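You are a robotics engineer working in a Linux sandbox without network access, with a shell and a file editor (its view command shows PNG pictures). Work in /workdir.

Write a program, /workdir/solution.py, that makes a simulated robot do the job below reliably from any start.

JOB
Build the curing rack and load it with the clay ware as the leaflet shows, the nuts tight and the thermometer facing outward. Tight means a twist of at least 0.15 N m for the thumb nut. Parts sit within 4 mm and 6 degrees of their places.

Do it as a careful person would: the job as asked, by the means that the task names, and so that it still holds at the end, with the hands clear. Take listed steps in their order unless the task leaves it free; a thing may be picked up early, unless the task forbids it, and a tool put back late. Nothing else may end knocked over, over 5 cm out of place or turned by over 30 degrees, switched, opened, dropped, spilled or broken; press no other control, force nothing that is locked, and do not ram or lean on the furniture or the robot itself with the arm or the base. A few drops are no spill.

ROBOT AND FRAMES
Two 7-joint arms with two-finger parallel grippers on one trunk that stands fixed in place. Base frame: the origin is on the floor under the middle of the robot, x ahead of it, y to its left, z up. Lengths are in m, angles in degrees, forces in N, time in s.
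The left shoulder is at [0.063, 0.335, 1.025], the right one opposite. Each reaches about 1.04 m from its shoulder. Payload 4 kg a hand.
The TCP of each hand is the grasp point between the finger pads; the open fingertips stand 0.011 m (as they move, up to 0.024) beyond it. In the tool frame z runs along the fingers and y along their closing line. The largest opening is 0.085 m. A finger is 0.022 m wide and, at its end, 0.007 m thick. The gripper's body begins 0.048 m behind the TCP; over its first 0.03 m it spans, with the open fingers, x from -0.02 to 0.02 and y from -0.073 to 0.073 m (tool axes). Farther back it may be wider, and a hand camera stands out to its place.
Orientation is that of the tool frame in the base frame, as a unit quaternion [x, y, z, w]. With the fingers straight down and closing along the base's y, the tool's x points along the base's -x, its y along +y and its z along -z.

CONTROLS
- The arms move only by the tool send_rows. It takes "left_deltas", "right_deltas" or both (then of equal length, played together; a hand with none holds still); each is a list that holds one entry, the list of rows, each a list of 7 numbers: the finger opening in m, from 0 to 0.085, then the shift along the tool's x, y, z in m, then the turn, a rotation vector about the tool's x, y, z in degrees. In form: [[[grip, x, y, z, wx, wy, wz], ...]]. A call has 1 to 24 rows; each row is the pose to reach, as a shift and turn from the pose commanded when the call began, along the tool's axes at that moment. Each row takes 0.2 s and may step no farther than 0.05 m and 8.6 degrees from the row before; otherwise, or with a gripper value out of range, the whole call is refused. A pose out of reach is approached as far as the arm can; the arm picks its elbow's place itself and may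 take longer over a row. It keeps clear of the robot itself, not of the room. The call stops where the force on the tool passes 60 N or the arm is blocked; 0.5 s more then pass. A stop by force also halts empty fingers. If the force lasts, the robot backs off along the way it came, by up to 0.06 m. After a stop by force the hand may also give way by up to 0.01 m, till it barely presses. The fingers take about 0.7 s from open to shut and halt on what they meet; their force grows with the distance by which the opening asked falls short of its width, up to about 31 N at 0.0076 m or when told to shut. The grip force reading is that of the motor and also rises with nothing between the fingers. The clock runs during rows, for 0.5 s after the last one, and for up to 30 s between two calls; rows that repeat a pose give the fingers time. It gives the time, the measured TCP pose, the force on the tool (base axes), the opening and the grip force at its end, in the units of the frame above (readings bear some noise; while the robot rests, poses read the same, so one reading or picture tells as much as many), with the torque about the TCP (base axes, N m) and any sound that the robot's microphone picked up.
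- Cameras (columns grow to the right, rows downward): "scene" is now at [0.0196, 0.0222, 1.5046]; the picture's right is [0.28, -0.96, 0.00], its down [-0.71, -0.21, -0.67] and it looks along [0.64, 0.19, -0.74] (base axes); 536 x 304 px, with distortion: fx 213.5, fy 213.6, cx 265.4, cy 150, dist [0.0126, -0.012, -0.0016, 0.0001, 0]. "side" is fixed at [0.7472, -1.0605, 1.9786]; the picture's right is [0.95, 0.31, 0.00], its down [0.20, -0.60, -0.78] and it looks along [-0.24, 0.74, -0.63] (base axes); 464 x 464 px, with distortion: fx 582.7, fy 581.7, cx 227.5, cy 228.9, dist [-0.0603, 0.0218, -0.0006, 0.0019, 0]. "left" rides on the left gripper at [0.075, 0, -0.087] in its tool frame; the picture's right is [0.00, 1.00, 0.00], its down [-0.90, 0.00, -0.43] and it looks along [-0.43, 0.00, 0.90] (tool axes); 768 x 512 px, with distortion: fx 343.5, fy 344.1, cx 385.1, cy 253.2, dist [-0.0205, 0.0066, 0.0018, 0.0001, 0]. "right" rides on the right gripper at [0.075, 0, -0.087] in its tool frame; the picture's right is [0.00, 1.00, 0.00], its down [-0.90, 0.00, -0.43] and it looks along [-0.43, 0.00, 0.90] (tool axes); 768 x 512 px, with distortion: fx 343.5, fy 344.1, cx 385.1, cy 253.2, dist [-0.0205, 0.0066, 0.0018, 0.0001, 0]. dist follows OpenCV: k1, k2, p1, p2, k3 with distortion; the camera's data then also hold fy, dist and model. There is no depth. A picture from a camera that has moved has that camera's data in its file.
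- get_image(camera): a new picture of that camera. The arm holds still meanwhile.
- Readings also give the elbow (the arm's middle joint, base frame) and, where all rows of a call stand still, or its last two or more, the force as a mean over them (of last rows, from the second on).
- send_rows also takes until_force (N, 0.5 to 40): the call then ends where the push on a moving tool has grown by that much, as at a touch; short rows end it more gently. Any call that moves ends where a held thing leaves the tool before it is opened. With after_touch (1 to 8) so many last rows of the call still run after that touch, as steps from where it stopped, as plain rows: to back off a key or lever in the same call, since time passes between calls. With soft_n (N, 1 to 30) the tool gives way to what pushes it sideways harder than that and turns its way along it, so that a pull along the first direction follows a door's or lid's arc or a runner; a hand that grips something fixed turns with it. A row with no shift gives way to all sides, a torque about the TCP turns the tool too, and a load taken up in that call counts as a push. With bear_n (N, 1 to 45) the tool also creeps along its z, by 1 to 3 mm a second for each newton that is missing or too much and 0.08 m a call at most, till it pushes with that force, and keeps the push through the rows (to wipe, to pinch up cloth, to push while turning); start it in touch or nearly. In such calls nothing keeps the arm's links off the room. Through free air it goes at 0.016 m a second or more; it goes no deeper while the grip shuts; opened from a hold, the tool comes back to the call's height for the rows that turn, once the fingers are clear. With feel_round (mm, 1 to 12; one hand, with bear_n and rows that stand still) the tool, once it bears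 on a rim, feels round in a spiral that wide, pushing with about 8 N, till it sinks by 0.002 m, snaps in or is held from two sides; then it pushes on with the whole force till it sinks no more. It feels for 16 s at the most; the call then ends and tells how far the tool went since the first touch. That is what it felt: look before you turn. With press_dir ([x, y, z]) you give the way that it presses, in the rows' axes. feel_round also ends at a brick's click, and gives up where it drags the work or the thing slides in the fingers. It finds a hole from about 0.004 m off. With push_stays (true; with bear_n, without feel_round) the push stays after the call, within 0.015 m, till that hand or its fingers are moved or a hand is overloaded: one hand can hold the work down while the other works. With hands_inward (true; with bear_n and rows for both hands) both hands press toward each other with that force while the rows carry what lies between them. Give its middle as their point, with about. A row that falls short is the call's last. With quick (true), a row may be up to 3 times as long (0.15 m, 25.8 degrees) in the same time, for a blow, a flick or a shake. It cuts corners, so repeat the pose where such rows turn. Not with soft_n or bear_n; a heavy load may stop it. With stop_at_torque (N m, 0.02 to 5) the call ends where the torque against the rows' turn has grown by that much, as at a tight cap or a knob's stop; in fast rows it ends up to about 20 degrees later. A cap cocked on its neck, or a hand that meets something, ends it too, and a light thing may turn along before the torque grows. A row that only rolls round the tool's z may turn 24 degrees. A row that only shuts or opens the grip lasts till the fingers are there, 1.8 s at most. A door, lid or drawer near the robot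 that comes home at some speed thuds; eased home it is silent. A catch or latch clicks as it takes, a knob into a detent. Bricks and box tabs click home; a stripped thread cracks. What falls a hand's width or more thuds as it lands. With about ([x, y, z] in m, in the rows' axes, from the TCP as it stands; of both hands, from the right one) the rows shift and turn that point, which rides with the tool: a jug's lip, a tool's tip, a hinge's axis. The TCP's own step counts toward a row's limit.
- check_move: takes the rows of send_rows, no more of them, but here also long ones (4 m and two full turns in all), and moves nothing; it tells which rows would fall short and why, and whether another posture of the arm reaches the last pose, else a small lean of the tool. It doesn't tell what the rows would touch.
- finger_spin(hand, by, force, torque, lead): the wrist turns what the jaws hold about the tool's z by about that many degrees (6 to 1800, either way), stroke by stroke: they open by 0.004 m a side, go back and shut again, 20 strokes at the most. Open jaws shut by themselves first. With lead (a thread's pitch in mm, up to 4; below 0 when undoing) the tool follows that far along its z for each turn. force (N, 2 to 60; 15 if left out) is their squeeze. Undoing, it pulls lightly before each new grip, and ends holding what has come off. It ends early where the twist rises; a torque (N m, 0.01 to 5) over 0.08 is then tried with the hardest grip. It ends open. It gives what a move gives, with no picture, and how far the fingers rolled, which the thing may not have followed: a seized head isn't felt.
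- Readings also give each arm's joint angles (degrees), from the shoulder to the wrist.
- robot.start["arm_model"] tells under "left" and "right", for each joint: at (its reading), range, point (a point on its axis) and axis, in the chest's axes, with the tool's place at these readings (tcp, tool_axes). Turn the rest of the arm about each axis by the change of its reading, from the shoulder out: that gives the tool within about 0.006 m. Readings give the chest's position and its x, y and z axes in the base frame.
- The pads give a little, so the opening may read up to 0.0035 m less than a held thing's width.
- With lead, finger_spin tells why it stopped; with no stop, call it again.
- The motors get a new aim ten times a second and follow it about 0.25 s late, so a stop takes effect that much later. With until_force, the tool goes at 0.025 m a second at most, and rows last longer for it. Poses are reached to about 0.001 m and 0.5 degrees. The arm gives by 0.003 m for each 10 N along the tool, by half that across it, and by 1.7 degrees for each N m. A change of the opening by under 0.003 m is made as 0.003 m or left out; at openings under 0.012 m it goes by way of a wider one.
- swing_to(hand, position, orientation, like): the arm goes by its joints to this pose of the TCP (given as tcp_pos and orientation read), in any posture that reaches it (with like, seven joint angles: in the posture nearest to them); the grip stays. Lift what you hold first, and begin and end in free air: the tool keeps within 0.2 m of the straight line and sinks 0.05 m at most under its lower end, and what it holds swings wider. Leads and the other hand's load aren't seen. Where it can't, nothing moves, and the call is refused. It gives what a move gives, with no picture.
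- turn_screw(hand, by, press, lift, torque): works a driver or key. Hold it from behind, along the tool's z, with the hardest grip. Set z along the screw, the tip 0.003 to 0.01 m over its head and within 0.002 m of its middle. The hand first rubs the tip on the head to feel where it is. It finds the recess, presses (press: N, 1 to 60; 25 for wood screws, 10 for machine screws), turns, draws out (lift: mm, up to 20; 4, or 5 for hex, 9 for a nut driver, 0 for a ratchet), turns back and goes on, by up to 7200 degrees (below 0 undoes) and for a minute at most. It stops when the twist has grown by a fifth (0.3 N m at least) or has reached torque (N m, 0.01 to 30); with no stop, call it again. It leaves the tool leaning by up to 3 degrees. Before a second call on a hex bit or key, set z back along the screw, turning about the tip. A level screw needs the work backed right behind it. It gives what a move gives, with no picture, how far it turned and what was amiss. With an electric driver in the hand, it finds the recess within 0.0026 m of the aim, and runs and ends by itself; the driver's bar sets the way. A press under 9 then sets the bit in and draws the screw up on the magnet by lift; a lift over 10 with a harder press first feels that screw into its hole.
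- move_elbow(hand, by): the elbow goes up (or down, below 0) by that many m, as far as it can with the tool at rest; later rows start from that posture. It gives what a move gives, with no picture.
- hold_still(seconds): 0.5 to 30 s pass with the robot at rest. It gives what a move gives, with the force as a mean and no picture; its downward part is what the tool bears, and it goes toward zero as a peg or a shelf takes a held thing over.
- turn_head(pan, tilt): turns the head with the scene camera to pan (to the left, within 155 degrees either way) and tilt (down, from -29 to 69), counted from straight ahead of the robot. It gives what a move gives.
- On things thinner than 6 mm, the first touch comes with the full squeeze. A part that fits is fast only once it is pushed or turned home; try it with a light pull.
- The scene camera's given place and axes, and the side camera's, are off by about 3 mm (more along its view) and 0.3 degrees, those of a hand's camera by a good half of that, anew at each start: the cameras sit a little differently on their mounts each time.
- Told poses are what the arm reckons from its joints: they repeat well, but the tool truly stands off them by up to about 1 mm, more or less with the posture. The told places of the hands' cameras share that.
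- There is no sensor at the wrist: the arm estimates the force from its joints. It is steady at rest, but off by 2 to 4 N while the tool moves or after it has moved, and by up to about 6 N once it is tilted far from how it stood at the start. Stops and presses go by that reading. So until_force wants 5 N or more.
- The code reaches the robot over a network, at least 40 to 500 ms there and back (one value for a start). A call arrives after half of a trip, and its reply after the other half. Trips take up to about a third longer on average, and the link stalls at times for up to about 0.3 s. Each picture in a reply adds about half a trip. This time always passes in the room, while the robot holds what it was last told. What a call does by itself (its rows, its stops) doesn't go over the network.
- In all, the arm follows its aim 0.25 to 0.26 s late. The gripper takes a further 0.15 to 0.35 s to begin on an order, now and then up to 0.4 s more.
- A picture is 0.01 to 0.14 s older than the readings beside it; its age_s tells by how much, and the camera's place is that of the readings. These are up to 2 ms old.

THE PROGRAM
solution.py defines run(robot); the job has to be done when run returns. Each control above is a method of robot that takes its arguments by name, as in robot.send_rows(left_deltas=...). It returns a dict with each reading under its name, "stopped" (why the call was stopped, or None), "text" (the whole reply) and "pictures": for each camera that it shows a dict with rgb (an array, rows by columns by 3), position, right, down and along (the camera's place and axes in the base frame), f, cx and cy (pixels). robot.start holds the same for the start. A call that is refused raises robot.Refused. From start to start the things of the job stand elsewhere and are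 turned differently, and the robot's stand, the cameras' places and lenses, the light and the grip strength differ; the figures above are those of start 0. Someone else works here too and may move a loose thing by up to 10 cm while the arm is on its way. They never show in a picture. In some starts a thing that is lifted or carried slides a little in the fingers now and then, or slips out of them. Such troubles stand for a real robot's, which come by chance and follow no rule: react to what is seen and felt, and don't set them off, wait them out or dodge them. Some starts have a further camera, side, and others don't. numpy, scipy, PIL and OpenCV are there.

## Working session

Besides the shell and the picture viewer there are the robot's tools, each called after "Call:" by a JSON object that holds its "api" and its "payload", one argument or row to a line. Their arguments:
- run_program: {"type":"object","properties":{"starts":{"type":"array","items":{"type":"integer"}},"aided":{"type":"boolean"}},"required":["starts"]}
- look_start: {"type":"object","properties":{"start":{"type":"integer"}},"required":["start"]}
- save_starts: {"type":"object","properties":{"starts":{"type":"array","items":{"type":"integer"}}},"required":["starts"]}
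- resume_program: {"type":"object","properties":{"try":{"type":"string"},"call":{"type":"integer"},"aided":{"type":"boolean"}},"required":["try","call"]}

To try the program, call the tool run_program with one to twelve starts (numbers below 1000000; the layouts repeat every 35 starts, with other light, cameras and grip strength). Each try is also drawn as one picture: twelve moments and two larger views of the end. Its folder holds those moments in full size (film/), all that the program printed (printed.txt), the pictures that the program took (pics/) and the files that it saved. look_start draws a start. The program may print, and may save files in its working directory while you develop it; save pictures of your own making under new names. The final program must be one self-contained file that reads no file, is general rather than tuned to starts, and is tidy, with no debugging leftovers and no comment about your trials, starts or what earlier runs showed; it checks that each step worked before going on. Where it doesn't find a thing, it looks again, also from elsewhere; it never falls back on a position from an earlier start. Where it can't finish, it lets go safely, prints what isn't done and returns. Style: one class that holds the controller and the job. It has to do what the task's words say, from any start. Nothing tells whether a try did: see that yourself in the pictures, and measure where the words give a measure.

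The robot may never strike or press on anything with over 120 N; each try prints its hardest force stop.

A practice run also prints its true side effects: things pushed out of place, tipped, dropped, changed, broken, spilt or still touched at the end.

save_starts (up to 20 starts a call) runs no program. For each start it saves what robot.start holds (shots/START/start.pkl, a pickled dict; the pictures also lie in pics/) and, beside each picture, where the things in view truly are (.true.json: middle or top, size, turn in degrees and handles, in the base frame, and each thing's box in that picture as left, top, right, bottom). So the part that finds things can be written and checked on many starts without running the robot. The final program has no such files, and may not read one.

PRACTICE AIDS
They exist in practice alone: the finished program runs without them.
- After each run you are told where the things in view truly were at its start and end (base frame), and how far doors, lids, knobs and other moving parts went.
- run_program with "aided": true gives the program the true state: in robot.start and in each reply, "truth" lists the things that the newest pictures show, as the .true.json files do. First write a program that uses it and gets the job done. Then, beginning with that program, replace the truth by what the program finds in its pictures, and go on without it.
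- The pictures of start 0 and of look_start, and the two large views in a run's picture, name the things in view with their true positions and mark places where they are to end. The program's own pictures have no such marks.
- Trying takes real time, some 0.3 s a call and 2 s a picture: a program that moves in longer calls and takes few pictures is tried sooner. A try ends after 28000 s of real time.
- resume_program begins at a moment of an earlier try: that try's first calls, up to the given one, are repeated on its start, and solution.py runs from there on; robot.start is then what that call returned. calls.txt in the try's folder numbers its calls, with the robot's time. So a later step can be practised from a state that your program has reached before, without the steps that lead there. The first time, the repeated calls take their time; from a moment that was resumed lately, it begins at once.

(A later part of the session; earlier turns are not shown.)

Call:
{"api": "run_program", "payload": {
  "starts": [0,71,74,76,78],
  "aided": true
}}

```text
start 0: the program ran to its end; ended at 1707 s after 988 calls; force stops 0; side effects: none; picture: runs/038_start0/film.png
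truly, at the start (base frame, m): blue oven pan middle [0.466, 0.192, 0.929], turned -140.0 degrees; upper deck middle [0.584, 0.494, 0.941], turned 2.0 degrees; square post middle [0.464, 0.615, 0.979], turned -88.0 degrees; square post middle [0.534, 0.617, 0.979], turned -88.0 degrees; square post middle [0.604, 0.62, 0.979], turned -88.0 degrees; square post middle [0.674, 0.622, 0.979], turned -88.0 degrees; little clay pot middle [0.484, -0.084, 0.955], turned -152.0 degrees; clay beaker middle [0.467, -0.22, 0.951], turned 115.0 degrees; little clay pot middle [0.603, -0.128, 0.955], turned -91.0 degrees; clay beaker middle [0.601, -0.222, 0.951], turned -91.0 degrees; little clay pot middle [0.706, -0.13, 0.955], turned -91.0 degrees; clay beaker middle [0.705, -0.224, 0.951], turned -91.0 degrees; oven thermometer middle [0.731, -0.29, 0.958], turned -91.0 degrees; thumb nut middle [0.486, -0.292, 0.932], turned -91.0 degrees; thumb nut middle [0.544, -0.293, 0.932], turned -91.0 degrees; thumb nut middle [0.602, -0.293, 0.932], turned -91.0 degrees
truly, at the end (base frame, m): blue oven pan middle [0.466, 0.193, 0.929], turned -141.0 degrees; upper deck middle [0.466, 0.191, 1.03], turned 39.0 degrees; square post middle [0.608, 0.228, 0.973], turned -143.0 degrees; square post middle [0.528, 0.325, 0.973], turned -52.0 degrees; square post middle [0.403, 0.061, 0.973], turned -143.0 degrees; square post middle [0.323, 0.158, 0.973], turned -52.0 degrees; little clay pot middle [0.53, 0.246, 0.949], turned -113.0 degrees; clay beaker middle [0.53, 0.244, 1.043], turned 164.0 degrees; little clay pot middle [0.465, 0.193, 0.949], turned -82.0 degrees; clay beaker middle [0.466, 0.191, 1.043], turned -51.0 degrees; little clay pot middle [0.4, 0.14, 0.949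], turned -97.0 degrees; clay beaker middle [0.401, 0.138, 1.043], turned -21.0 degrees; oven thermometer middle [0.47, 0.119, 1.05], turned 39.0 degrees; thumb nut middle [0.528, 0.325, 1.024], turned 129.0 degrees; thumb nut middle [0.608, 0.228, 1.024], turned 67.0 degrees; thumb nut middle [0.323, 0.158, 1.024], turned -26.0 degrees
end 1707.1 pics 182 cpu 78

start 71: the program ran to its end; ended at 1717 s after 947 calls; force stops 0; side effects: none; picture: runs/038_start71/film.png
truly, at the start (base frame, m): blue oven pan middle [0.492, 0.05, 0.929], turned 119.0 degrees; upper deck middle [0.608, 0.411, 0.941], turned 0.0 degrees; square post middle [0.493, 0.536, 0.979], turned -90.0 degrees; square post middle [0.563, 0.536, 0.979], turned -90.0 degrees; square post middle [0.633, 0.536, 0.979], turned -90.0 degrees; square post middle [0.703, 0.536, 0.979], turned -90.0 degrees; little clay pot middle [0.482, -0.227, 0.955], turned -89.0 degrees; clay beaker middle [0.483, -0.321, 0.951], turned -89.0 degrees; little clay pot middle [0.586, -0.225, 0.955], turned -89.0 degrees; clay beaker middle [0.587, -0.319, 0.951], turned -89.0 degrees; little clay pot middle [0.69, -0.224, 0.955], turned -89.0 degrees; clay beaker middle [0.691, -0.318, 0.951], turned -89.0 degrees; oven thermometer middle [0.719, -0.383, 0.958], turned -89.0 degrees; thumb nut middle [0.474, -0.392, 0.932], turned -89.0 degrees; thumb nut middle [0.532, -0.391, 0.932], turned -89.0 degrees; thumb nut middle [0.59, -0.39, 0.932], turned -89.0 degrees
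truly, at the end (base frame, m): blue oven pan middle [0.492, 0.051, 0.929], turned 119.0 degrees; upper deck middle [0.492, 0.049, 1.03], turned -60.0 degrees; square post middle [0.611, -0.034, 0.973], turned -153.0 degrees; square post middle [0.501, -0.095, 0.973], turned -153.0 degrees; square post middle [0.483, 0.197, 0.973], turned -153.0 degrees; square post middle [0.372, 0.135, 0.973], turned -153.0 degrees; little clay pot middle [0.451, 0.124, 0.949], turned -75.0 degrees; clay beaker middle [0.451, 0.122, 1.043], turned -44.0 degrees; little clay pot middle [0.492, 0.05, 0.949], turned -60.0 degrees; clay beaker middle [0.491, 0.049, 1.043], turned -29.0 degrees; little clay pot middle [0.533, -0.023, 0.949], turned -90.0 degrees; clay beaker middle [0.533, -0.024, 1.043], turned -15.0 degrees; oven thermometer middle [0.421, 0.058, 1.05], turned -61.0 degrees; thumb nut middle [0.483, 0.197, 1.024], turned 165.0 degrees; thumb nut middle [0.611, -0.034, 1.024], turned 5.0 degrees; thumb nut middle [0.372, 0.135, 1.024], turned 95.0 degrees
end 1717.2 pics 163 cpu 77

start 74: the program ran to its end; ended at 2011 s after 1004 calls; force stops 0; side effects: none; picture: runs/038_start74/film.png
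truly, at the start (base frame, m): blue oven pan middle [0.463, 0.059, 0.929], turned -140.0 degrees; upper deck middle [0.605, 0.398, 0.941], turned 2.0 degrees; square post middle [0.485, 0.518, 0.979], turned -88.0 degrees; square post middle [0.555, 0.521, 0.979], turned -88.0 degrees; square post middle [0.625, 0.523, 0.979], turned -88.0 degrees; square post middle [0.695, 0.526, 0.979], turned -88.0 degrees; little clay pot middle [0.473, -0.17, 0.955], turned 155.0 degrees; clay beaker middle [0.47, -0.291, 0.951], turned -5.0 degrees; little clay pot middle [0.599, -0.198, 0.955], turned -90.0 degrees; clay beaker middle [0.599, -0.292, 0.951], turned -90.0 degrees; little clay pot middle [0.703, -0.198, 0.955], turned -90.0 degrees; clay beaker middle [0.703, -0.292, 0.951], turned -90.0 degrees; oven thermometer middle [0.73, -0.358, 0.958], turned -90.0 degrees; thumb nut middle [0.485, -0.363, 0.932], turned -90.0 degrees; thumb nut middle [0.543, -0.363, 0.932], turned -90.0 degrees; thumb nut middle [0.601, -0.363, 0.932], turned -90.0 degrees
truly, at the end (base frame, m): blue oven pan middle [0.463, 0.06, 0.929], turned -140.0 degrees; upper deck middle [0.464, 0.059, 1.03], turned 40.0 degrees; square post middle [0.605, 0.096, 0.973], turned -142.0 degrees; square post middle [0.402, -0.073, 0.973], turned -142.0 degrees; square post middle [0.524, 0.193, 0.973], turned -142.0 degrees; square post middle [0.321, 0.023, 0.973], turned -142.0 degrees; little clay pot middle [0.528, 0.114, 0.949], turned -180.0 degrees; clay beaker middle [0.527, 0.112, 1.043], turned 31.0 degrees; little clay pot middle [0.463, 0.059, 0.949], turned -95.0 degrees; clay beaker middle [0.463, 0.06, 1.043], turned -35.0 degrees; little clay pot middle [0.4, 0.007, 0.949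], turned -156.0 degrees; clay beaker middle [0.399, 0.003, 1.043], turned -35.0 degrees; oven thermometer middle [0.469, -0.013, 1.05], turned 40.0 degrees; thumb nut middle [0.524, 0.193, 1.024], turned 40.0 degrees; thumb nut middle [0.605, 0.096, 1.024], turned -11.0 degrees; thumb nut middle [0.321, 0.023, 1.024], turned 90.0 degrees
end 2010.7 pics 179 cpu 86

start 76: the program ran to its end; ended at 2251 s after 1176 calls; force stops 0; side effects: none; picture: runs/038_start76/film.png
truly, at the start (base frame, m): blue oven pan middle [0.461, 0.102, 0.929], turned 174.0 degrees; upper deck middle [0.589, 0.4, 0.941], turned 0.0 degrees; square post middle [0.475, 0.525, 0.979], turned -90.0 degrees; square post middle [0.545, 0.525, 0.979], turned -90.0 degrees; square post middle [0.615, 0.525, 0.979], turned -90.0 degrees; square post middle [0.685, 0.525, 0.979], turned -90.0 degrees; little clay pot middle [0.468, -0.171, 0.955], turned -72.0 degrees; clay beaker middle [0.475, -0.296, 0.951], turned 4.0 degrees; little clay pot middle [0.595, -0.203, 0.955], turned -90.0 degrees; clay beaker middle [0.618, -0.287, 0.951], turned -90.0 degrees; little clay pot middle [0.699, -0.203, 0.955], turned -90.0 degrees; clay beaker middle [0.7, -0.297, 0.951], turned -90.0 degrees; oven thermometer middle [0.727, -0.363, 0.958], turned -90.0 degrees; thumb nut middle [0.482, -0.369, 0.932], turned -90.0 degrees; thumb nut middle [0.54, -0.369, 0.932], turned -90.0 degrees; thumb nut middle [0.598, -0.368, 0.932], turned -90.0 degrees
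truly, at the end (base frame, m): blue oven pan middle [0.462, 0.102, 0.929], turned 173.0 degrees; upper deck middle [0.462, 0.102, 1.03], turned -6.0 degrees; square post middle [0.585, 0.025, 0.973], turned -99.0 degrees; square post middle [0.6, 0.15, 0.973], turned -99.0 degrees; square post middle [0.323, 0.055, 0.973], turned -99.0 degrees; square post middle [0.338, 0.18, 0.973], turned -9.0 degrees; little clay pot middle [0.544, 0.092, 0.949], turned -48.0 degrees; clay beaker middle [0.546, 0.093, 1.043], turned 42.0 degrees; little clay pot middle [0.461, 0.102, 0.949], turned -70.0 degrees; clay beaker middle [0.462, 0.101, 1.043], turned -36.0 degrees; little clay pot middle [0.378, 0.112, 0.949], turned 159.0 degrees; clay beaker middle [0.379, 0.11, 1.043], turned -21.0 degrees; oven thermometer middle [0.415, 0.048, 1.05], turned -6.0 degrees; thumb nut middle [0.6, 0.15, 1.024], turned 88.0 degrees; thumb nut middle [0.585, 0.025, 1.024], turned 9.0 degrees; thumb nut middle [0.338, 0.18, 1.024], turned -22.0 degrees
trying again: the post doesn't go into its seat
trying again: the nut is not in the fingers as it should be
end 2250.9 pics 216 cpu 124

start 78: the program ran to its end; ended at 1792 s after 881 calls; force stops 0; side effects: none; picture: runs/038_start78/film.png
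truly, at the start (base frame, m): blue oven pan middle [0.549, 0.119, 0.929], turned -93.0 degrees; upper deck middle [0.61, 0.388, 0.941], turned 0.0 degrees; square post middle [0.495, 0.513, 0.979], turned -90.0 degrees; square post middle [0.565, 0.513, 0.979], turned -90.0 degrees; square post middle [0.635, 0.513, 0.979], turned -90.0 degrees; square post middle [0.705, 0.513, 0.979], turned -90.0 degrees; little clay pot middle [0.511, -0.1, 0.945], turned 75.0 degrees; clay beaker middle [0.487, -0.268, 0.951], turned 93.0 degrees; little clay pot middle [0.606, -0.228, 0.955], turned -90.0 degrees; clay beaker middle [0.626, -0.32, 0.951], turned 118.0 degrees; little clay pot middle [0.71, -0.229, 0.955], turned -90.0 degrees; clay beaker middle [0.709, -0.323, 0.951], turned -90.0 degrees; oven thermometer middle [0.735, -0.389, 0.958], turned -90.0 degrees; thumb nut middle [0.49, -0.392, 0.932], turned -90.0 degrees; thumb nut middle [0.548, -0.393, 0.932], turned -90.0 degrees; thumb nut middle [0.606, -0.393, 0.932], turned -90.0 degrees
truly, at the end (base frame, m): blue oven pan middle [0.549, 0.119, 0.929], turned -93.0 degrees; upper deck middle [0.55, 0.117, 1.03], turned -93.0 degrees; square post middle [0.604, -0.016, 0.973], turned -96.0 degrees; square post middle [0.619, 0.247, 0.973], turned -95.0 degrees; square post middle [0.478, -0.009, 0.973], turned -96.0 degrees; square post middle [0.493, 0.254, 0.973], turned -94.0 degrees; little clay pot middle [0.553, 0.203, 0.949], turned 109.0 degrees; clay beaker middle [0.556, 0.2, 1.043], turned 135.0 degrees; little clay pot middle [0.549, 0.12, 0.949], turned -33.0 degrees; clay beaker middle [0.55, 0.117, 1.043], turned 160.0 degrees; little clay pot middle [0.544, 0.035, 0.949], turned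 -19.0 degrees; clay beaker middle [0.546, 0.033, 1.043], turned -33.0 degrees; oven thermometer middle [0.495, 0.162, 1.05], turned -93.0 degrees; thumb nut middle [0.619, 0.247, 1.024], turned 86.0 degrees; thumb nut middle [0.493, 0.254, 1.024], turned 79.0 degrees; thumb nut middle [0.604, -0.016, 1.024], turned -34.0 degrees
end 1791.5 pics 174 cpu 82
```

View /workdir/runs/038_start0/film.png

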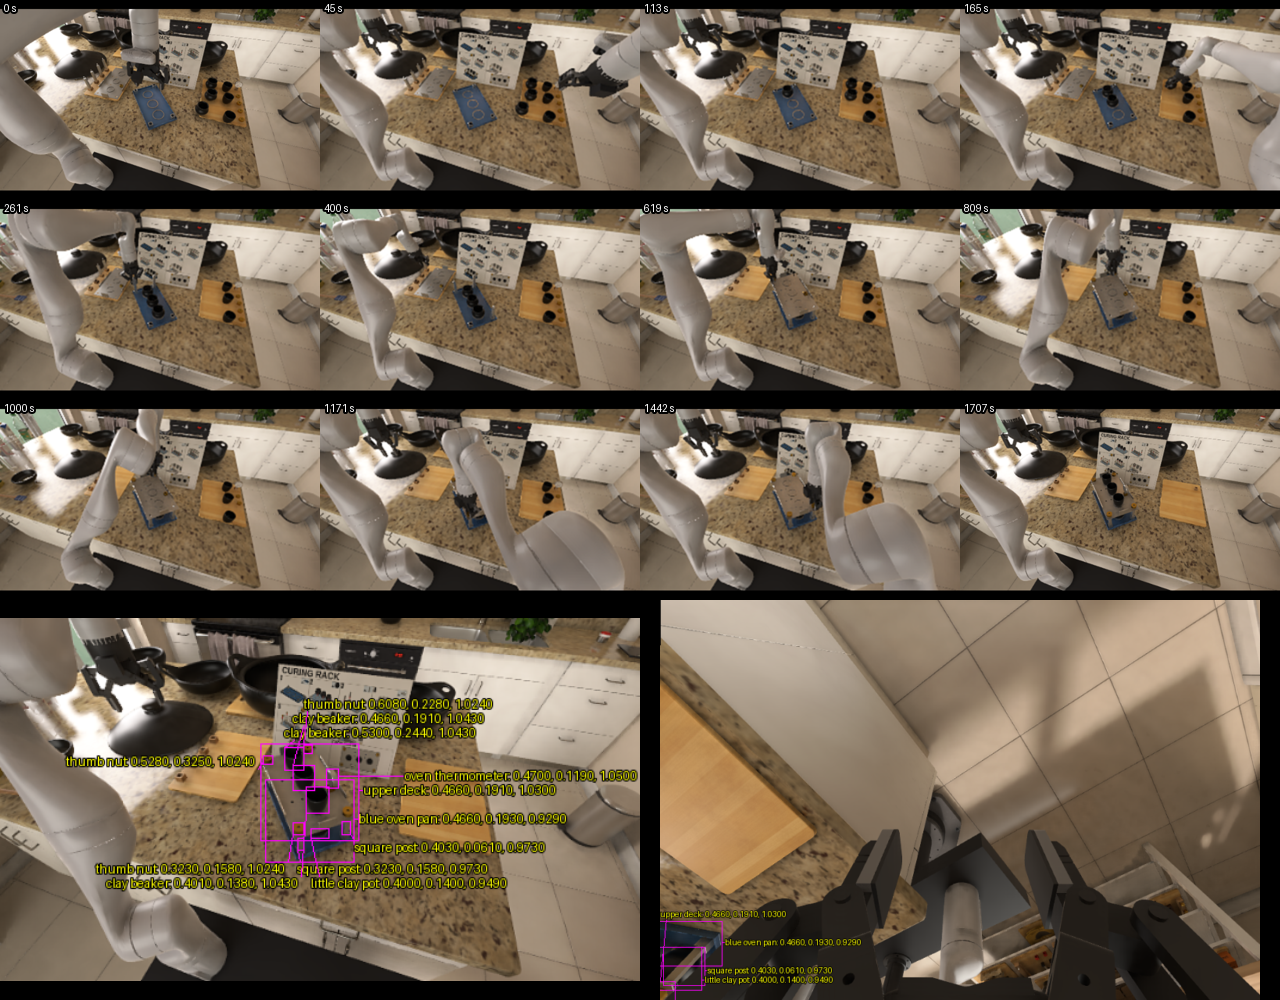

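```bash
cd /workdir; cp solution.py dev/sol038.txt; rm -rf src_v8; cp -r src src_v8; for s in 0 71 74 76 78; do echo == $s; grep -E "!!|NOT|SLID|seek|MISS|NONE|thud|OPEN" runs/038_start$s/log.txt | cut -c1-170 | head -24; done
```

```text
== 0
  465.9 c298   measure_load v74 SLID deck(0.4682,0.1910,1.0579 y39.5 t3.2) err[0.2,-1.0,-0.1 y0.5 T3] q1.66/1.99 in[ 40.5 -66.1  15.3]
  467.4 c300   measure_load v75 SLID deck(0.4667,0.1926,1.0468 y40.0 t0.3) err[0.7,-0.4,-0.2 y-0.0 T0] q1.56/1.99 in[ 40.5 -66.1  15.4]
  468.8 c302   measure_load v76 SLID deck(0.4674,0.1919,1.0469 y39.4 t0.2) err[0.4,-1.1,-0.1 y0.4 T0] q1.53/1.98 in[ 40.5 -66.1  15.4]
  510.6 c324  fill OPEN nut cpu 44
  752.7 c452  fill OPEN nut cpu 49
 1566.9 c910   measure_load v162 SLID beaker(0.4686,0.1910,1.0697 y39.4 t2.0) err[-0.4,-1.0,-2.3 T2] q2.04/2.29 in[-2.6  0.2 15.5]
== 71
  397.4 c218   measure_load v61 SLID deck(0.4910,0.0492,1.0611 y-60.8 t0.7) err[-0.0,-0.8,-0.9 y0.2 T1] q1.89/1.90 in[ 39.5 -66.   12.6]
  399.0 c220   measure_load v62 SLID deck(0.4931,0.0493,1.0459 y-60.7 t0.0) err[0.1,-1.7,-1.1 y0.3 T0] q1.88/1.89 in[ 39.5 -66.   12.6]
  445.1 c243  fill OPEN nut cpu 44
== 74
  187.9 c81    measure_load v23 SLID pot(0.3978,0.0034,0.9719 y-65.3 t0.7) err[-0.2,-0.6,-0.1 T4] q1.31/1.63 in[-0.3  0.6  4.6]
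  303.8 c142   measure_load v41 SLID post(0.3915,-0.0855,1.0358 y-49.9 t0.4) err[0.5,-0.5,0.8 y0.1 T0] q1.15/1.40 in[-0.4 -0.1 19.9]
  442.8 c215   measure_load v63 SLID deck(0.4638,0.0588,1.0610 y40.0 t2.5) err[-0.2,-1.2,-1.0 y0.0 T3] q1.64/1.93 in[ 39.  -66.3  14.7]
  444.8 c217   measure_load v64 SLID deck(0.4625,0.0596,1.0459 y40.2 t0.2) err[-0.5,-0.4,-2.1 y0.2 T0] q1.60/1.96 in[ 39.1 -66.3  14.6]
  495.8 c240  fill OPEN nut cpu 42
  780.5 c370  fill OPEN nut cpu 47
 1807.1 c910    examine v151x1 NOT beaker(0.5987,-0.2929,0.9507 y0.0 t0.0) err[-69.3,-64.9,-0.3 T0] q0.13 s1.00
 1807.1 c910    seek beaker(0.5987,-0.2929,0.9507 y0.0 t0.0)
 1827.3 c918  fill OPEN beaker cpu 72
== 76
  114.6 c51     examine v14x1 NOT pot(0.5962,-0.2046,0.9550 y0.0 t0.0) err[59.2,-8.6,0.0 T0] q0.42 s1.00
  114.6 c51     seek pot(0.5962,-0.2046,0.9550 y0.0 t0.0)
  131.0 c57   fill OPEN pot cpu 27
  387.1 c192   measure_load v57 SLID post(0.3211,0.1830,1.0206 y-96.6 t11.7) err[1.1,3.0,4.6 y0.4 T5] q0.64/1.26 in[-6.9  0.  32.3]
  422.0 c223   measure_load v62 SLID post(0.3233,0.1801,1.0469 y-96.7 t0.4) err[1.3,4.1,12.9 y0.3 T6] q0.67/1.36 in[-2.2  0.  25.2]
  510.7 c289   measure_load v67 SLID post(0.3236,0.1805,1.0360 y-96.1 t0.4) err[1.6,2.5,-3.0 y-0.1 T4] q0.71/1.31 in[-2.6 -0.  26.6]
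  678.8 c408  !! fill RuntimeError("the post doesn't go into its seat")
  682.6 c410    measure_load v72 SLID post(0.3313,-0.0770,0.9864 y-90.1 t4.3) err[0.3,5.0,-7.6 y-0.1 T3] q0.67/1.71 in[-7.6  0.2 28.3]
  701.8 c421    examine v75x2 NOT post(0.3308,-0.0811,0.9792 y-90.3 t0.0) err[0.8,-46.1,57.2 y-0.3 T90] q0.95 s1.00
  704.5 c422  fill OPEN post cpu 46
  708.7 c424    examine v76x1 NOT post(0.3308,-0.0811,0.9792 y-90.3 t0.0) err[0.8,-46.1,57.2 y-0.3 T90] q0.66 s1.00
  708.7 c424    seek post(0.3308,-0.0811,0.9792 y-90.3 t0.0)
  728.5 c432      look_at NONE post(0.5983,0.1546,0.9792 y-8.6 t0.0)
  728.5 c432      look_at NONE post(0.5826,0.0284,0.9792 y84.6 t0.0)
  745.7 c438      examine v80x2 NOT post(0.3154,-0.0028,0.9219 y83.7 t90.0) err[-14.6,32.2,-0.1 y-6.3 T90] q0.95 s0.88
  781.2 c449  fill OPEN post cpu 70
  836.9 c473  fill OPEN post cpu 76
  904.9 c506   measure_load v100 SLID deck(0.4624,0.1016,1.0575 y-6.1 t4.9) err[0.4,-0.4,-0.5 y-0.1 T5] q1.35/1.93 in[ 39.8 -66.   16.6]
  906.7 c508   measure_load v101 SLID deck(0.4613,0.1020,1.0464 y-6.5 t0.3) err[0.3,-0.0,-0.6 y-0.5 T0] q1.36/1.95 in[ 39.7 -66.1  16.7]
  908.5 c510   measure_load v102 SLID deck(0.4625,0.1020,1.0460 y-6.5 t0.3) err[0.5,-0.0,-0.0 y-0.5 T0] q1.36/1.97 in[ 39.7 -66.   16.7]
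  910.1 c512   measure_load v103 SLID deck(0.4613,0.1024,1.0465 y-6.1 t0.2) err[0.3,-0.6,-0.5 y-0.1 T0] q1.31/1.95 in[ 39.7 -66.1  16.8]
  911.8 c514   measure_load v104 SLID deck(0.4613,0.1026,1.0465 y-6.0 t0.2) err[0.3,-0.4,-0.5 y-0.0 T0] q1.34/1.94 in[ 39.7 -66.1  16.8]
  958.4 c539  fill OPEN nut cpu 82
 1459.5 c772   !! drive RuntimeError('the nut is not in the fingers as it should be')
== 78
   83.9 c33     examine v7x1 NOT pot(0.5079,-0.1039,0.9551 y0.0 t0.0) err[61.9,0.1,10.1 T0] q0.26 s1.00
   83.9 c33     seek pot(0.5079,-0.1039,0.9551 y0.0 t0.0)
  112.3 c44   fill OPEN pot cpu 23
  452.2 c224   measure_load v66 SLID deck(0.5471,0.1212,1.0594 y-92.3 t2.2) err[0.1,1.2,-0.6 y-0.3 T3] q1.81/2.05 in[ 39.6 -66.2  13.9]
  454.9 c226   measure_load v67 SLID deck(0.5482,0.1178,1.0450 y-93.1 t0.2) err[-0.8,0.8,-1.0 y-0.1 T1] q1.85/2.04 in[ 39.7 -66.3  14. ]
  457.3 c228   measure_load v68 SLID deck(0.5481,0.1189,1.0455 y-93.1 t0.2) err[0.1,0.9,-0.5 y-0.1 T1] q1.84/2.05 in[ 39.7 -66.3  14. ]
  501.2 c250  fill OPEN nut cpu 47
  772.5 c377  fill OPEN nut cpu 53
```

```bash
cd /workdir; awk '$1>360 && $1<430' runs/038_start76/log.txt | cut -c1-200 | head -50; grep -n "def in_hand" -A32 src/p2.py; cat dev/rp.py
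```

```text
  360.1 c177   measure_seat v52 pan(0.4616,0.1020,0.9288 y173.5 t0.0) err[0.6,-0.0,-0.2 y-0.5 T0] q1.96
  360.1 c177   examine v52x1 post(0.3239,0.0542,0.9733 y-6.3 t0.0) err[0.9,0.2,0.3 y-0.3 T0] q1.41 s0.65
  360.1 c177  fill SEATED post cpu 40
  360.1 c177   next_move left cost0.6 pitch20 direct
  360.1 c177   pick post(0.6853,0.5245,0.9793 y1.3 t0.0) left
  368.8 c181    examine v53x1 post(0.6847,0.5249,0.9792 y-0.7 t0.0) err[-0.3,-0.1,0.2 y-0.7 T0] q1.77 s1.00
  373.4 c183    order until_fo=8.0 ->None  z0.9958 F[-1.5, -0.5, 0.3] w0.0395
  374.9 c185    order until_fo=8.0 ->None  z0.9973 F[-2.6, 0.9, -2.7] w0.0401
  376.4 c187    order until_fo=8.0 ->None  z0.9964 F[-2.6, 2.4, -0.9] w0.0401
  382.3 c190     order until_fo=14.0 ->None  z1.0708 F[-2.0, -0.1, -2.5] w0.0141
  382.3 c190    lift v56 e[ 0.2 -0.  -0.1] w0.0141 F36.6 tilt20 left
  387.1 c192   measure_load v57 SLID post(0.3211,0.1830,1.0206 y-96.6 t11.7) err[1.1,3.0,4.6 y0.4 T5] q0.64/1.26 in[-6.9  0.  32.3]
  387.1 c192   measure_seat v57 pan(0.4621,0.1025,0.9286 y173.6 t0.0) err[1.1,0.5,-0.4 y-0.4 T0] q1.58
  389.2 c194   measure_seat v58 pan(0.4623,0.1023,0.9288 y173.6 t0.0) err[1.3,0.3,-0.2 y-0.4 T0] q1.55
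  391.1 c196   measure_seat v59 pan(0.4620,0.1021,0.9284 y173.6 t0.0) err[1.0,0.1,-0.6 y-0.4 T0] q1.61
  393.0 c198   measure_seat v60 pan(0.4622,0.1022,0.9285 y173.6 t0.0) err[1.2,0.2,-0.5 y-0.4 T0] q1.58
  394.8 c200   measure_seat v61 pan(0.4621,0.1022,0.9285 y173.6 t0.0) err[1.1,0.2,-0.5 y-0.4 T0] q1.57
  398.0 c202   order until_fo=6.0 -> the force on the tool changed by as much as was a  z1.0318 F[-2.2, -1.5, 2.2] w0.0141
  401.5 c205   order until_fo=6.0 -> the force on the tool changed by as much as was a  z1.0318 F[-1.3, -0.4, 0.5] w0.0141
  405.1 c208   order until_fo=6.0 -> the force on the tool changed by as much as was a  z1.0318 F[-0.2, -0.6, 0.4] w0.0141
  408.7 c211   order until_fo=6.0 -> the force on the tool changed by as much as was a  z1.0316 F[-1.2, -1.0, 1.1] w0.0141
  412.3 c214   order until_fo=6.0 -> the force on the tool changed by as much as was a  z1.032 F[-0.1, 0.7, 2.5] w0.0141
  415.8 c217   order until_fo=6.0 -> the force on the tool changed by as much as was a  z1.0316 F[-2.5, -0.3, 1.7] w0.0141
  419.4 c220   order until_fo=6.0 -> the force on the tool changed by as much as was a  z1.0316 F[-1.5, -1.7, 1.5] w0.0141
  422.0 c223   measure_load v62 SLID post(0.3233,0.1801,1.0469 y-96.7 t0.4) err[1.3,4.1,12.9 y0.3 T6] q0.67/1.36 in[-2.2  0.  25.2]
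  422.0 c223   measure_seat v62 pan(0.4619,0.1022,0.9291 y173.5 t0.0) err[0.9,0.2,0.1 y-0.5 T0] q1.69
  424.3 c225   measure_seat v63 pan(0.4620,0.1021,0.9284 y173.7 t0.0) err[1.0,0.1,-0.6 y-0.3 T0] q1.68
  426.2 c227   measure_seat v64 pan(0.4620,0.1021,0.9287 y173.6 t0.0) err[1.0,0.1,-0.3 y-0.4 T0] q1.59
  428.0 c229   measure_seat v65 pan(0.4624,0.1023,0.9286 y173.6 t0.0) err[1.4,0.3,-0.4 y-0.4 T0] q1.61
  429.9 c231   measure_seat v66 pan(0.4623,0.1020,0.9287 y173.6 t0.0) err[1.3,-0.0,-0.3 y-0.4 T0] q1.59
490:def in_hand(view, part):
491-    """Measures a held part, which may have slid from the pose in which it was taken. Returns the motion."""
492-    def merit(result):
493-        return result.quality - min(25 * norm(carry(result.motion - np.eye(4), carry(part.pose, part.kind.points))).max(), 0.3)
494-
495-    pivot = view.tool @ shift(z=fingertip(part.kind.width) - 0.01)
496-    firm = fit([view], [part], [], [0.0006, 0.0004, 0.0006, 0.3, 0.7, 0.3], (4, 3, 2, 2), pivot)
497-    pitches = [pivot @ turn(y=pitch) @ inverse(pivot) for pitch in ((0, -3, 3) if is_large(part) else (0, -5, 5, -10, 10, -16, 16))]
498-    slips = pitches + sightings(view, [part], pitches, 0.014, 12, 1.5, [], plane=view.tool @ turn(x=90))
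499-    loose = max((fit([view], [part], [], [0.002, 0.0004, 0.002, 0.5, 3, 1], (8, 5, 3, 2, 2), pivot, start=slip)
500-                 for slip in slips), key=merit)
501-    return (loose if is_large(part) or merit(loose) > merit(firm) + 0.16 else firm).motion
502-
503-
504-def stem_swing(view, part):
505-    """How far a held thermometer has rolled between the pads, which only its stem shows. Returns the motion."""
506-    pivot = part.pose @ DIAL
507-    result = best_of(fit([view], [thing(STEM, part.pose)], [thing(CASE, part.pose)], [0, 0, 0, 1.5, 0, 2], (3, 2, 2), pivot,
508-                         start=pivot @ turn(z=roll) @ inverse(pivot)) for roll in range(-12, 13, 3))
509-    return result.motion if result.quality > 0.8 else np.eye(4)
510-
511-
import sys,glob,pickle,time,os
exec(open('/workdir/src/p1.py').read()+open('/workdir/src/p2.py').read()+open('/workdir/src/p3.py').read()+open('/workdir/src/p4.py').read())
np.set_printoptions(precision=4,suppress=True,linewidth=170)
KINDS={'blue oven pan':PAN,'little clay pot':POT,'clay beaker':BEAKER,'square post':POST,'upper deck':DECK,'thumb nut':NUT,'oven thermometer':THERMOMETER}
def truths(truth):
    L=[]
    for t in truth:
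        k=KINDS.get(t['name'])
        if k is None: continue
        p=thing(k,shift(*t['centre'])@turn(z=t['yaw'])@shift(*-k.middle)); p.t=t; L.append(p)
    return L
def rp(run,n):
    """view, record"""
    base=f'/workdir/runs/{run}/v{n:03d}'
    d=Record(**pickle.load(open(base+'.pkl','rb')))
    pic=dict(d.pic,rgb=cv2.imread(base+'.jpg')[...,::-1])
    hand=d.camera
    v=make_view(pic,d.state[hand+'_width'],d.mount) if hand in SIDES else make_view(pic)
    d.parts=[thing(globals()[n],p) for n,p,b in d.things]
    for t,(n,p,b) in zip(d.parts,d.things): t.base=None if b is None else d.parts[b]
    d.true=truths(d.truth); d.picture=pic
    return v,d
def count(run): return len(glob.glob(f'/workdir/runs/{run}/v*.pkl'))
def paint(v,P=None,z=1,im=None,col=(0,255,0),g=.7):
    if im is None: im=cv2.resize((255*(v.rgb/255)**g).clip(0,255).astype(np.uint8),None,fx=z,fy=z,interpolation=cv2.INTER_CUBIC)
    if P is not None:
        for p in (project(v,P)+.5)*z-.5: cv2.circle(im,tuple(np.round(p).astype(int).tolist()),1 if z>1 else 0,col,-1)
    return im
def crop(v,im,P,z,m=20):
    q=project(v,P); a=np.clip(q.min(0)-m,0,[767,511]).astype(int); b=np.clip(q.max(0)+m,0,[767,511]).astype(int)
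    return im[a[1]*z:b[1]*z,a[0]*z:b[0]*z]
def tile(ims,W=1500):
    rows=[];cur=[];w=0
    for im in ims:
        if cur and w+im.shape[1]>W: rows.append(cur);cur=[];w=0
        cur.append(im);w+=im.shape[1]+4
    rows.append(cur)
    H=sum(max(i.shape[0] for i in r)+4 for r in rows); W=max(sum(i.shape[1]+4 for i in r) for r in rows)
    out=np.zeros((H,W,3),np.uint8);y=0
    for r in rows:
        x=0
        for i in r: out[y:y+i.shape[0],x:x+i.shape[1]]=i;x+=i.shape[1]+4
        y+=max(i.shape[0] for i in r)+4
    return out
def save(im,f='a'): cv2.imwrite(f'/workdir/dev/{f}.png',im[...,::-1])
```

```bash
cd /workdir; cat src/p1.py
```

```text
"""Builds the curing rack, loads the clay ware and fits the thermometer.

Every part is described once, by convex solids and drawn edges. That description
serves to find the part in the hand cameras' pictures, to measure it there, and to
keep the hands clear of it. Poses are 4 x 4 matrices, lengths metres, angles degrees.
A part's own frame has its origin in the middle of its foot and z upward.
"""
import itertools
from contextlib import suppress
from functools import lru_cache
from types import SimpleNamespace as Record

import cv2
import numpy as np
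from scipy.optimize import least_squares
from scipy.spatial import ConvexHull
from scipy.spatial.transform import Rotation

# ---------------------------------------------------------------------- poses


def shift(x=0.0, y=0.0, z=0.0):
    pose = np.eye(4)
    pose[:3, 3] = x, y, z
    return pose


def turn(x=0.0, y=0.0, z=0.0):
    """The turn by a rotation vector."""
    pose = np.eye(4)
    pose[:3, :3] = cv2.Rodrigues(np.radians([x, y, z], dtype=float))[0]
    return pose


def inverse(pose):
    return np.linalg.inv(pose)


def carry(pose, points):
    """Points of a frame in its parent frame; pose may be a stack of poses."""
    return np.asarray(points) @ np.swapaxes(pose[..., :3, :3], -1, -2) + pose[..., None, :3, 3]


def rotation_vector(pose):
    return Rotation.from_matrix(pose[:3, :3]).as_rotvec(degrees=True)


def norm(vectors):
    return np.linalg.norm(vectors, axis=-1)


def angle_between(a, b):
    return np.degrees(np.arccos(np.clip(a @ b / (norm(a) * norm(b)), -1, 1)))


def heading(pose):
    return np.degrees(np.arctan2(pose[1, 0], pose[0, 0]))


UP = np.array([0.0, 0.0, 1.0])
DOWN = turn(y=180)

# --------------------------------------------------------------------- shapes


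def solid(points, skin=None, edges=(), tint=None):
    """A convex solid. skin holds dense surface points where it is curved."""
    points = np.asarray(points, float)
    planes = np.unique(ConvexHull(points).equations.round(6), axis=0)
    middle = (points.min(0) + points.max(0)) / 2
    return Record(points=points, planes=planes, skin=skin, edges=list(edges), tint=tint,
                  middle=middle, radius=norm(points - middle).max())


def line(a, b, spacing=0.012):
    """Sample points along a straight edge, each with the edge's direction."""
    a, b = np.asarray(a, float), np.asarray(b, float)
    count = int(np.clip(round(2 + norm(b - a) / spacing), 2, 24)) if norm(b - a) > 0.006 else 0
    along = ((np.arange(count) + 1) / (count + 1))[:, None]
    return np.hstack([a + along * (b - a), np.tile((b - a) / norm(b - a), (count, 1))])


def circle(radius, pose, count=24):
    a = (np.arange(count) + 0.5) * 2 * np.pi / count
    rim, along = np.c_[np.cos(a), np.sin(a), 0 * a], np.c_[-np.sin(a), np.cos(a), 0 * a]
    return np.hstack([carry(pose, radius * rim), along @ pose[:3, :3].T])


def rectangle(length, width, pose, spacing=0.012):
    corners = carry(pose, np.array([[1, 1, 0], [-1, 1, 0], [-1, -1, 0], [1, -1, 0]]) * [length / 2, width / 2, 0])
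    return np.vstack([line(corners[i - 1], corners[i], spacing) for i in range(4)])


def box(length, width, height, pose, tint=None):
    """A box that stands on the origin of pose."""
    corners = carry(pose, list(itertools.product((-length / 2, length / 2), (-width / 2, width / 2), (0, height))))
    edges = [rectangle(length, width, pose @ shift(z=height))]
    if height > 0.006:
        edges += [rectangle(length, width, pose)] + [line(corners[i], corners[i + 1]) for i in range(0, 8, 2)]
    return solid(corners, edges=edges, tint=tint)


def lathe(heights, radii, pose=np.eye(4), tint=None):
    """A body of revolution about the z axis of pose."""
    def rings(count):
        return np.vstack([circle(r, pose @ shift(z=z), count)[:, :3] for z, r in zip(heights, radii)])
    return solid(rings(12), skin=rings(60), tint=tint)


def ring(inner, outer, height, pose):
    wall = lathe((0, height), (outer, outer), pose)
    return solid(wall.points, edges=[circle(r, pose @ shift(z=height)) for r in (inner, outer)])


def socket(inner, outer, height, pose, tint=None):
    tube = box(outer, outer, height, pose, tint)
    tube.edges.append(rectangle(inner, inner, pose @ shift(z=height)))
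    return tube


def kind(name, solids, marks=(), symmetry=1, lying=(), aslant=(), holder=None, **more):
    """A kind of part. symmetry counts its like positions about z; lying and aslant list its fallen poses."""
    points = np.vstack([s.points for s in solids])
    middle = (points.min(0) + points.max(0)) / 2
    return Record(name=name, solids=solids, points=points, middle=middle, radius=norm(points - middle).max(),
                  planes=np.vstack([s.planes for s in solids]),
                  first_points=np.cumsum([0] + [len(s.points) for s in solids[:-1]]),
                  first_planes=np.cumsum([0] + [len(s.planes) for s in solids[:-1]]),
                  edges=np.vstack([np.zeros((0, 6))] + [e for s in solids for e in s.edges] + list(marks)),
                  symmetry=symmetry, spins=[turn(z=360 * i / symmetry) for i in range(symmetry)],
                  lying=[shift(z=-carry(pose, points)[:, 2].min()) @ pose for pose in lying],
                  aslant=[shift(z=-carry(pose, points)[:, 2].min()) @ pose for pose in aslant],
                  holder=holder, **more)


# ---------------------------------------------------------------------- parts

COUNTER, BOARD, COUNTER_EDGE = 0.915, 0.925, 0.22
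FLOOR, PLATE, SHOULDER, STUD, THREAD = 0.004, 0.003, 0.095, 0.0135, 0.0055
CORNERS = [(x, y) for x in (-0.132, 0.132) for y in (-0.063, 0.063)]
RINGS = (-0.084, 0.0, 0.084)
BRASS_SOCKET = shift(-0.042, -0.0579, PLATE)
ROUND = 24
DIAL = shift(z=0.045) @ turn(x=90)


def fingertip(opening):
    """How far the fingertips stand beyond the TCP."""
    return np.sqrt(0.0575 ** 2 - (opening / 2 - 0.0055) ** 2) - 0.033


def handling(width, opening, point, depth, entry, play, hover, spins=(0,), rolls=(0,), pitches=range(0, 360, 10), spare=0.002):
    """How a part is gripped: across width, at a point depth behind the fingertips, these keeping spare over its foot.

    The hand looks at it from hover above the grip. It first meets its seat entry above its final height, and
    has to be brought there to within play."""
    grips = [shift(*point) @ turn(z=spin) @ turn(x=roll) @ turn(y=pitch) @ DOWN @ shift(z=depth - fingertip(width))
             for spin in spins for roll in rolls for pitch in pitches]
    return dict(width=width, opening=opening, grips=grips, entry=entry, play=play, hover=hover, spare=spare)


POST_HOLDER = kind("holder", [socket(0.0152, 0.0232, 0.02, np.eye(4))])
STEM_HOLDER = kind("holder", [socket(0.0112, 0.0192, 0.014, np.eye(4))])
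PAN = kind(
    "pan",
    [box(0.3, 0.165, FLOOR, np.eye(4), "blue")]
    + [socket(0.0145, 0.0207, 0.0235, shift(x, y, FLOOR)) for x, y in CORNERS]
    + [ring(0.0282, 0.032, 0.005, shift(x, 0, FLOOR)) for x in RINGS]
    + [solid(box(0.3, 0.002, 0.0134, shift(y=y)).points) for y in (-0.0815, 0.0815)]
    + [solid(box(0.002, 0.165, 0.0134, shift(x=x)).points) for x in (-0.149, 0.149)],
    [rectangle(0.3 - wall, 0.165 - wall, shift(z=0.0134)) for wall in (0, 0.006)], symmetry=2)
POT = kind(
    "pot",
    [lathe((0, .006, .015, .025, .033, .0575, .0605), (.0228, .0267, .0311, .0352, .0348, .0289, .0266), tint="dark")],
    symmetry=ROUND, lying=[turn(y=95), turn(y=180)],
    **handling(0.071, 0.085, 0.028 * UP, 0.012, entry=0.005, play=0.0015, hover=0.06))
BEAKER = kind(
    "beaker",
    [lathe((0, .006, .015, .025, .035, .045, .0515), (.0176, .0202, .0234, .0254, .0263, .0266, .0257), tint="dark")],
    [circle(0.0238, shift(z=0.0504), 32)], symmetry=ROUND, lying=[turn(y=85), turn(y=180)],
    **handling(0.0525, 0.07, 0.04 * UP, 0.016, entry=0.005, play=0.0015, hover=0.055))
BAR = kind("bar", [box(0.0138, 0.0138, SHOULDER, np.eye(4))])
TIP = kind("stud", [lathe((0, STUD - .001, STUD), (.0028, .0028, .002), shift(z=SHOULDER), "steel")],
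           [line((0, y, SHOULDER + 0.001), (0, y, SHOULDER + STUD), 0.002) for y in (-0.0028, 0.0028)])
POST = kind(
    "post",
    [BAR.solids[0], lathe((0, STUD - .003, STUD - .001, STUD), (.0029, .0029, .0022, .0005), shift(z=SHOULDER)),
     solid(box(0.013, 0.013, 0.002, shift(z=SHOULDER - 0.002)).points, tint="steel")],
    [rectangle(0.0138, 0.0138, np.eye(4), 0.002)],
    symmetry=4, lying=[turn(y=90)], aslant=[turn(y=70), turn(y=42)], holder=POST_HOLDER,
    **handling(0.014, 0.04, 0.06 * UP, 0.012, entry=0.024, play=0.0005, hover=0.075))
DECK = kind(
    "deck",
    [box(0.3003, 0.165, PLATE, np.eye(4)), socket(0.0106, 0.0166, 0.0156, BRASS_SOCKET, "brass")]
    + [ring(0.0224, 0.026, 0.005, shift(x, 0, PLATE)) for x in RINGS]
    + [box(0.17, 0.002, 0.0146, shift(0, y, PLATE)) for y in (-0.0813, 0.0813)]
    + [box(0.003, 0.0435, 0.0288, shift(x, 0, PLATE)) for x in (-0.1485, 0.1485)],
    [circle(0.0044, shift(x, y, PLATE), 12) for x, y in CORNERS]
    + [circle(0.0038, shift(x, y, PLATE), 10) for x in (-0.042, 0.042) for y in (0.022, 0.05)],
    **handling(0.0327, 0.043, (-0.04, -0.066, PLATE), 0, entry=STUD, play=0.0007, hover=0.07,
               spins=(0, 180), pitches=(0, 20, -20), spare=PLATE + 0.0005))
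BRASS = kind("socket", DECK.solids[1:2])
NUT = kind(
    "nut",
    [lathe((0.004, 0.0149), (0.0126, 0.0126), tint="brass"), solid(lathe((0, 0.004), (0.007, 0.007)).points)],
    [circle(radius, shift(z=z), count) for radius, z, count in
     ((0.0126, 0.0149, 24), (0.0032, 0.0149, 16), (0.0126, 0.004, 24), (0.007, 0, 12), (0.0032, 0, 16))],
    symmetry=ROUND, lying=[turn(y=90), turn(y=180)],
    **handling(0.0256, 0.038, 0.009 * UP, 0.006, entry=0.0045, play=0.0007, hover=0.055, spare=0.003))
CASE = kind("case", [lathe((-.007, -.0058, .0058, .007), (.0208, .022, .022, .0208), DIAL, "steel")])
STEM = kind(
    "stem", [box(0.01, 0.01, 0.024, np.eye(4))],
    [rectangle(0.01, 0.01, np.eye(4), 0.001)]
    + [line((x, y, 0), (x, y, 0.024), 0.002) for x in (-0.005, 0.005) for y in (-0.005, 0.005)])
THERMOMETER = kind(
    "thermometer", CASE.solids + STEM.solids,
    [circle(r, DIAL @ shift(z=z)) for r, z in ((0.0214, 0.0064), (0.0214, -0.0064), (0.0195, 0.007))]
    + [rectangle(0.01, 0.01, np.eye(4), 0.002)],
    lying=[turn(x=90), turn(x=-90)], holder=STEM_HOLDER,
    **handling(0.044, 0.06, 0.045 * UP, 0.012, entry=0.0156, play=0.0005, hover=0.055,
               spins=(90, -90), rolls=(0, 20, -20)))
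SHEET = shift(z=0.002) @ turn(y=-60) @ shift(x=0.15)
LEAFLET = kind(
    "leaflet",
    [solid(list(itertools.product((0, 0.2), (-0.21, 0.21), (0,))) + [(0.15, y, 0.26) for y in (-0.21, 0.21)])],
    [rectangle(0.3, 0.42, SHEET)])


def thing(kind_of, pose, base=None):
    """A part at a pose; base is the part that it is fitted into."""
    return Record(kind=kind_of, pose=pose, base=base)


def moved(parts, motion):
    return [thing(part.kind, motion @ part.pose) for part in parts]


def middle_of(part):
    return carry(part.pose, part.kind.middle)[0]


def is_over(part, host):
    """Whether a part lies within the outline of the pan or the deck."""
    return (abs(carry(inverse(host.pose), middle_of(part))[0, :2]) < (0.15, 0.0825)).all()


def is_fallen(part):
    return part.pose[2, 2] < 0.8


# ----------------------------------------------------------------------- hand

CAMERA = shift(0.075, 0, -0.0872) @ turn(y=-25.512) @ turn(z=90)


@lru_cache(maxsize=None)
def hand_kind(millimetres):
    """The fingers and the palm at an opening, in the tool frame."""
    y, z = millimetres / 2000, fingertip(millimetres / 1000)
    sections = [(0.011, [(y, z), (y + .0068, z), (y + .0135, z - .018), (y + .0135, z - .0375), (y, z - .0375)]),
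                (0.0135, [(y + .002, z - .04), (y + .0135, z - .025), (y + .032, z - .049), (y + .026, z - .058)]),
                (0.0195, [(y + .002, z - .042), (y + .011, z - .039), (y + .03, z - .052), (.066, -.09), (.006, -.078)])]
    solids = [solid([(x, side * b, c) for x in (-half, half) for b, c in section])
              for half, section in sections for side in (-1, 1)]
    solids.append(solid(box(0.04, 0.06, 0.03, shift(z=-0.083)).points))
    return kind("hand", solids)


WRIST = kind("wrist", [lathe((-.33, -.15, -.11, -.085), (.05, .047, .04, .036)),
                       box(0.03, 0.05, 0.06, shift(-0.055, 0, -0.16)), box(0.06, 0.05, 0.09, shift(0.078, 0, -0.17))])
FINGER_EDGES = [  # of one open finger, in mm, with the darker side always the same; and their sample counts
    ((10.5, -48.42, 8.62), (10.49, -41.86, 8.52), 3), ((6.85, -42.48, 11.41), (-5.52, -42.43, 11.34), 4),
    ((-11.22, -42.65, 6.84), (-11.43, -42.75, -24.49), 8), ((10.65, -44.2, -24.6), (10.45, -44.33, 6.98), 8),
    ((10.64, -49.29, 0.62), (10.66, -49.16, 7.67), 3), ((10.38, -48.7, -25.36), (10.45, -44.31, -25.25), 3),
    ((11.79, -33.41, -43.1), (11.8, -24.2, -53.85), 8), ((17.06, -13.19, -51.99), (17.09, -7.06, -52.01), 5),
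    ((18.3, -6.22, -52.91), (15.72, -0.6, -52.94), 4)]
```

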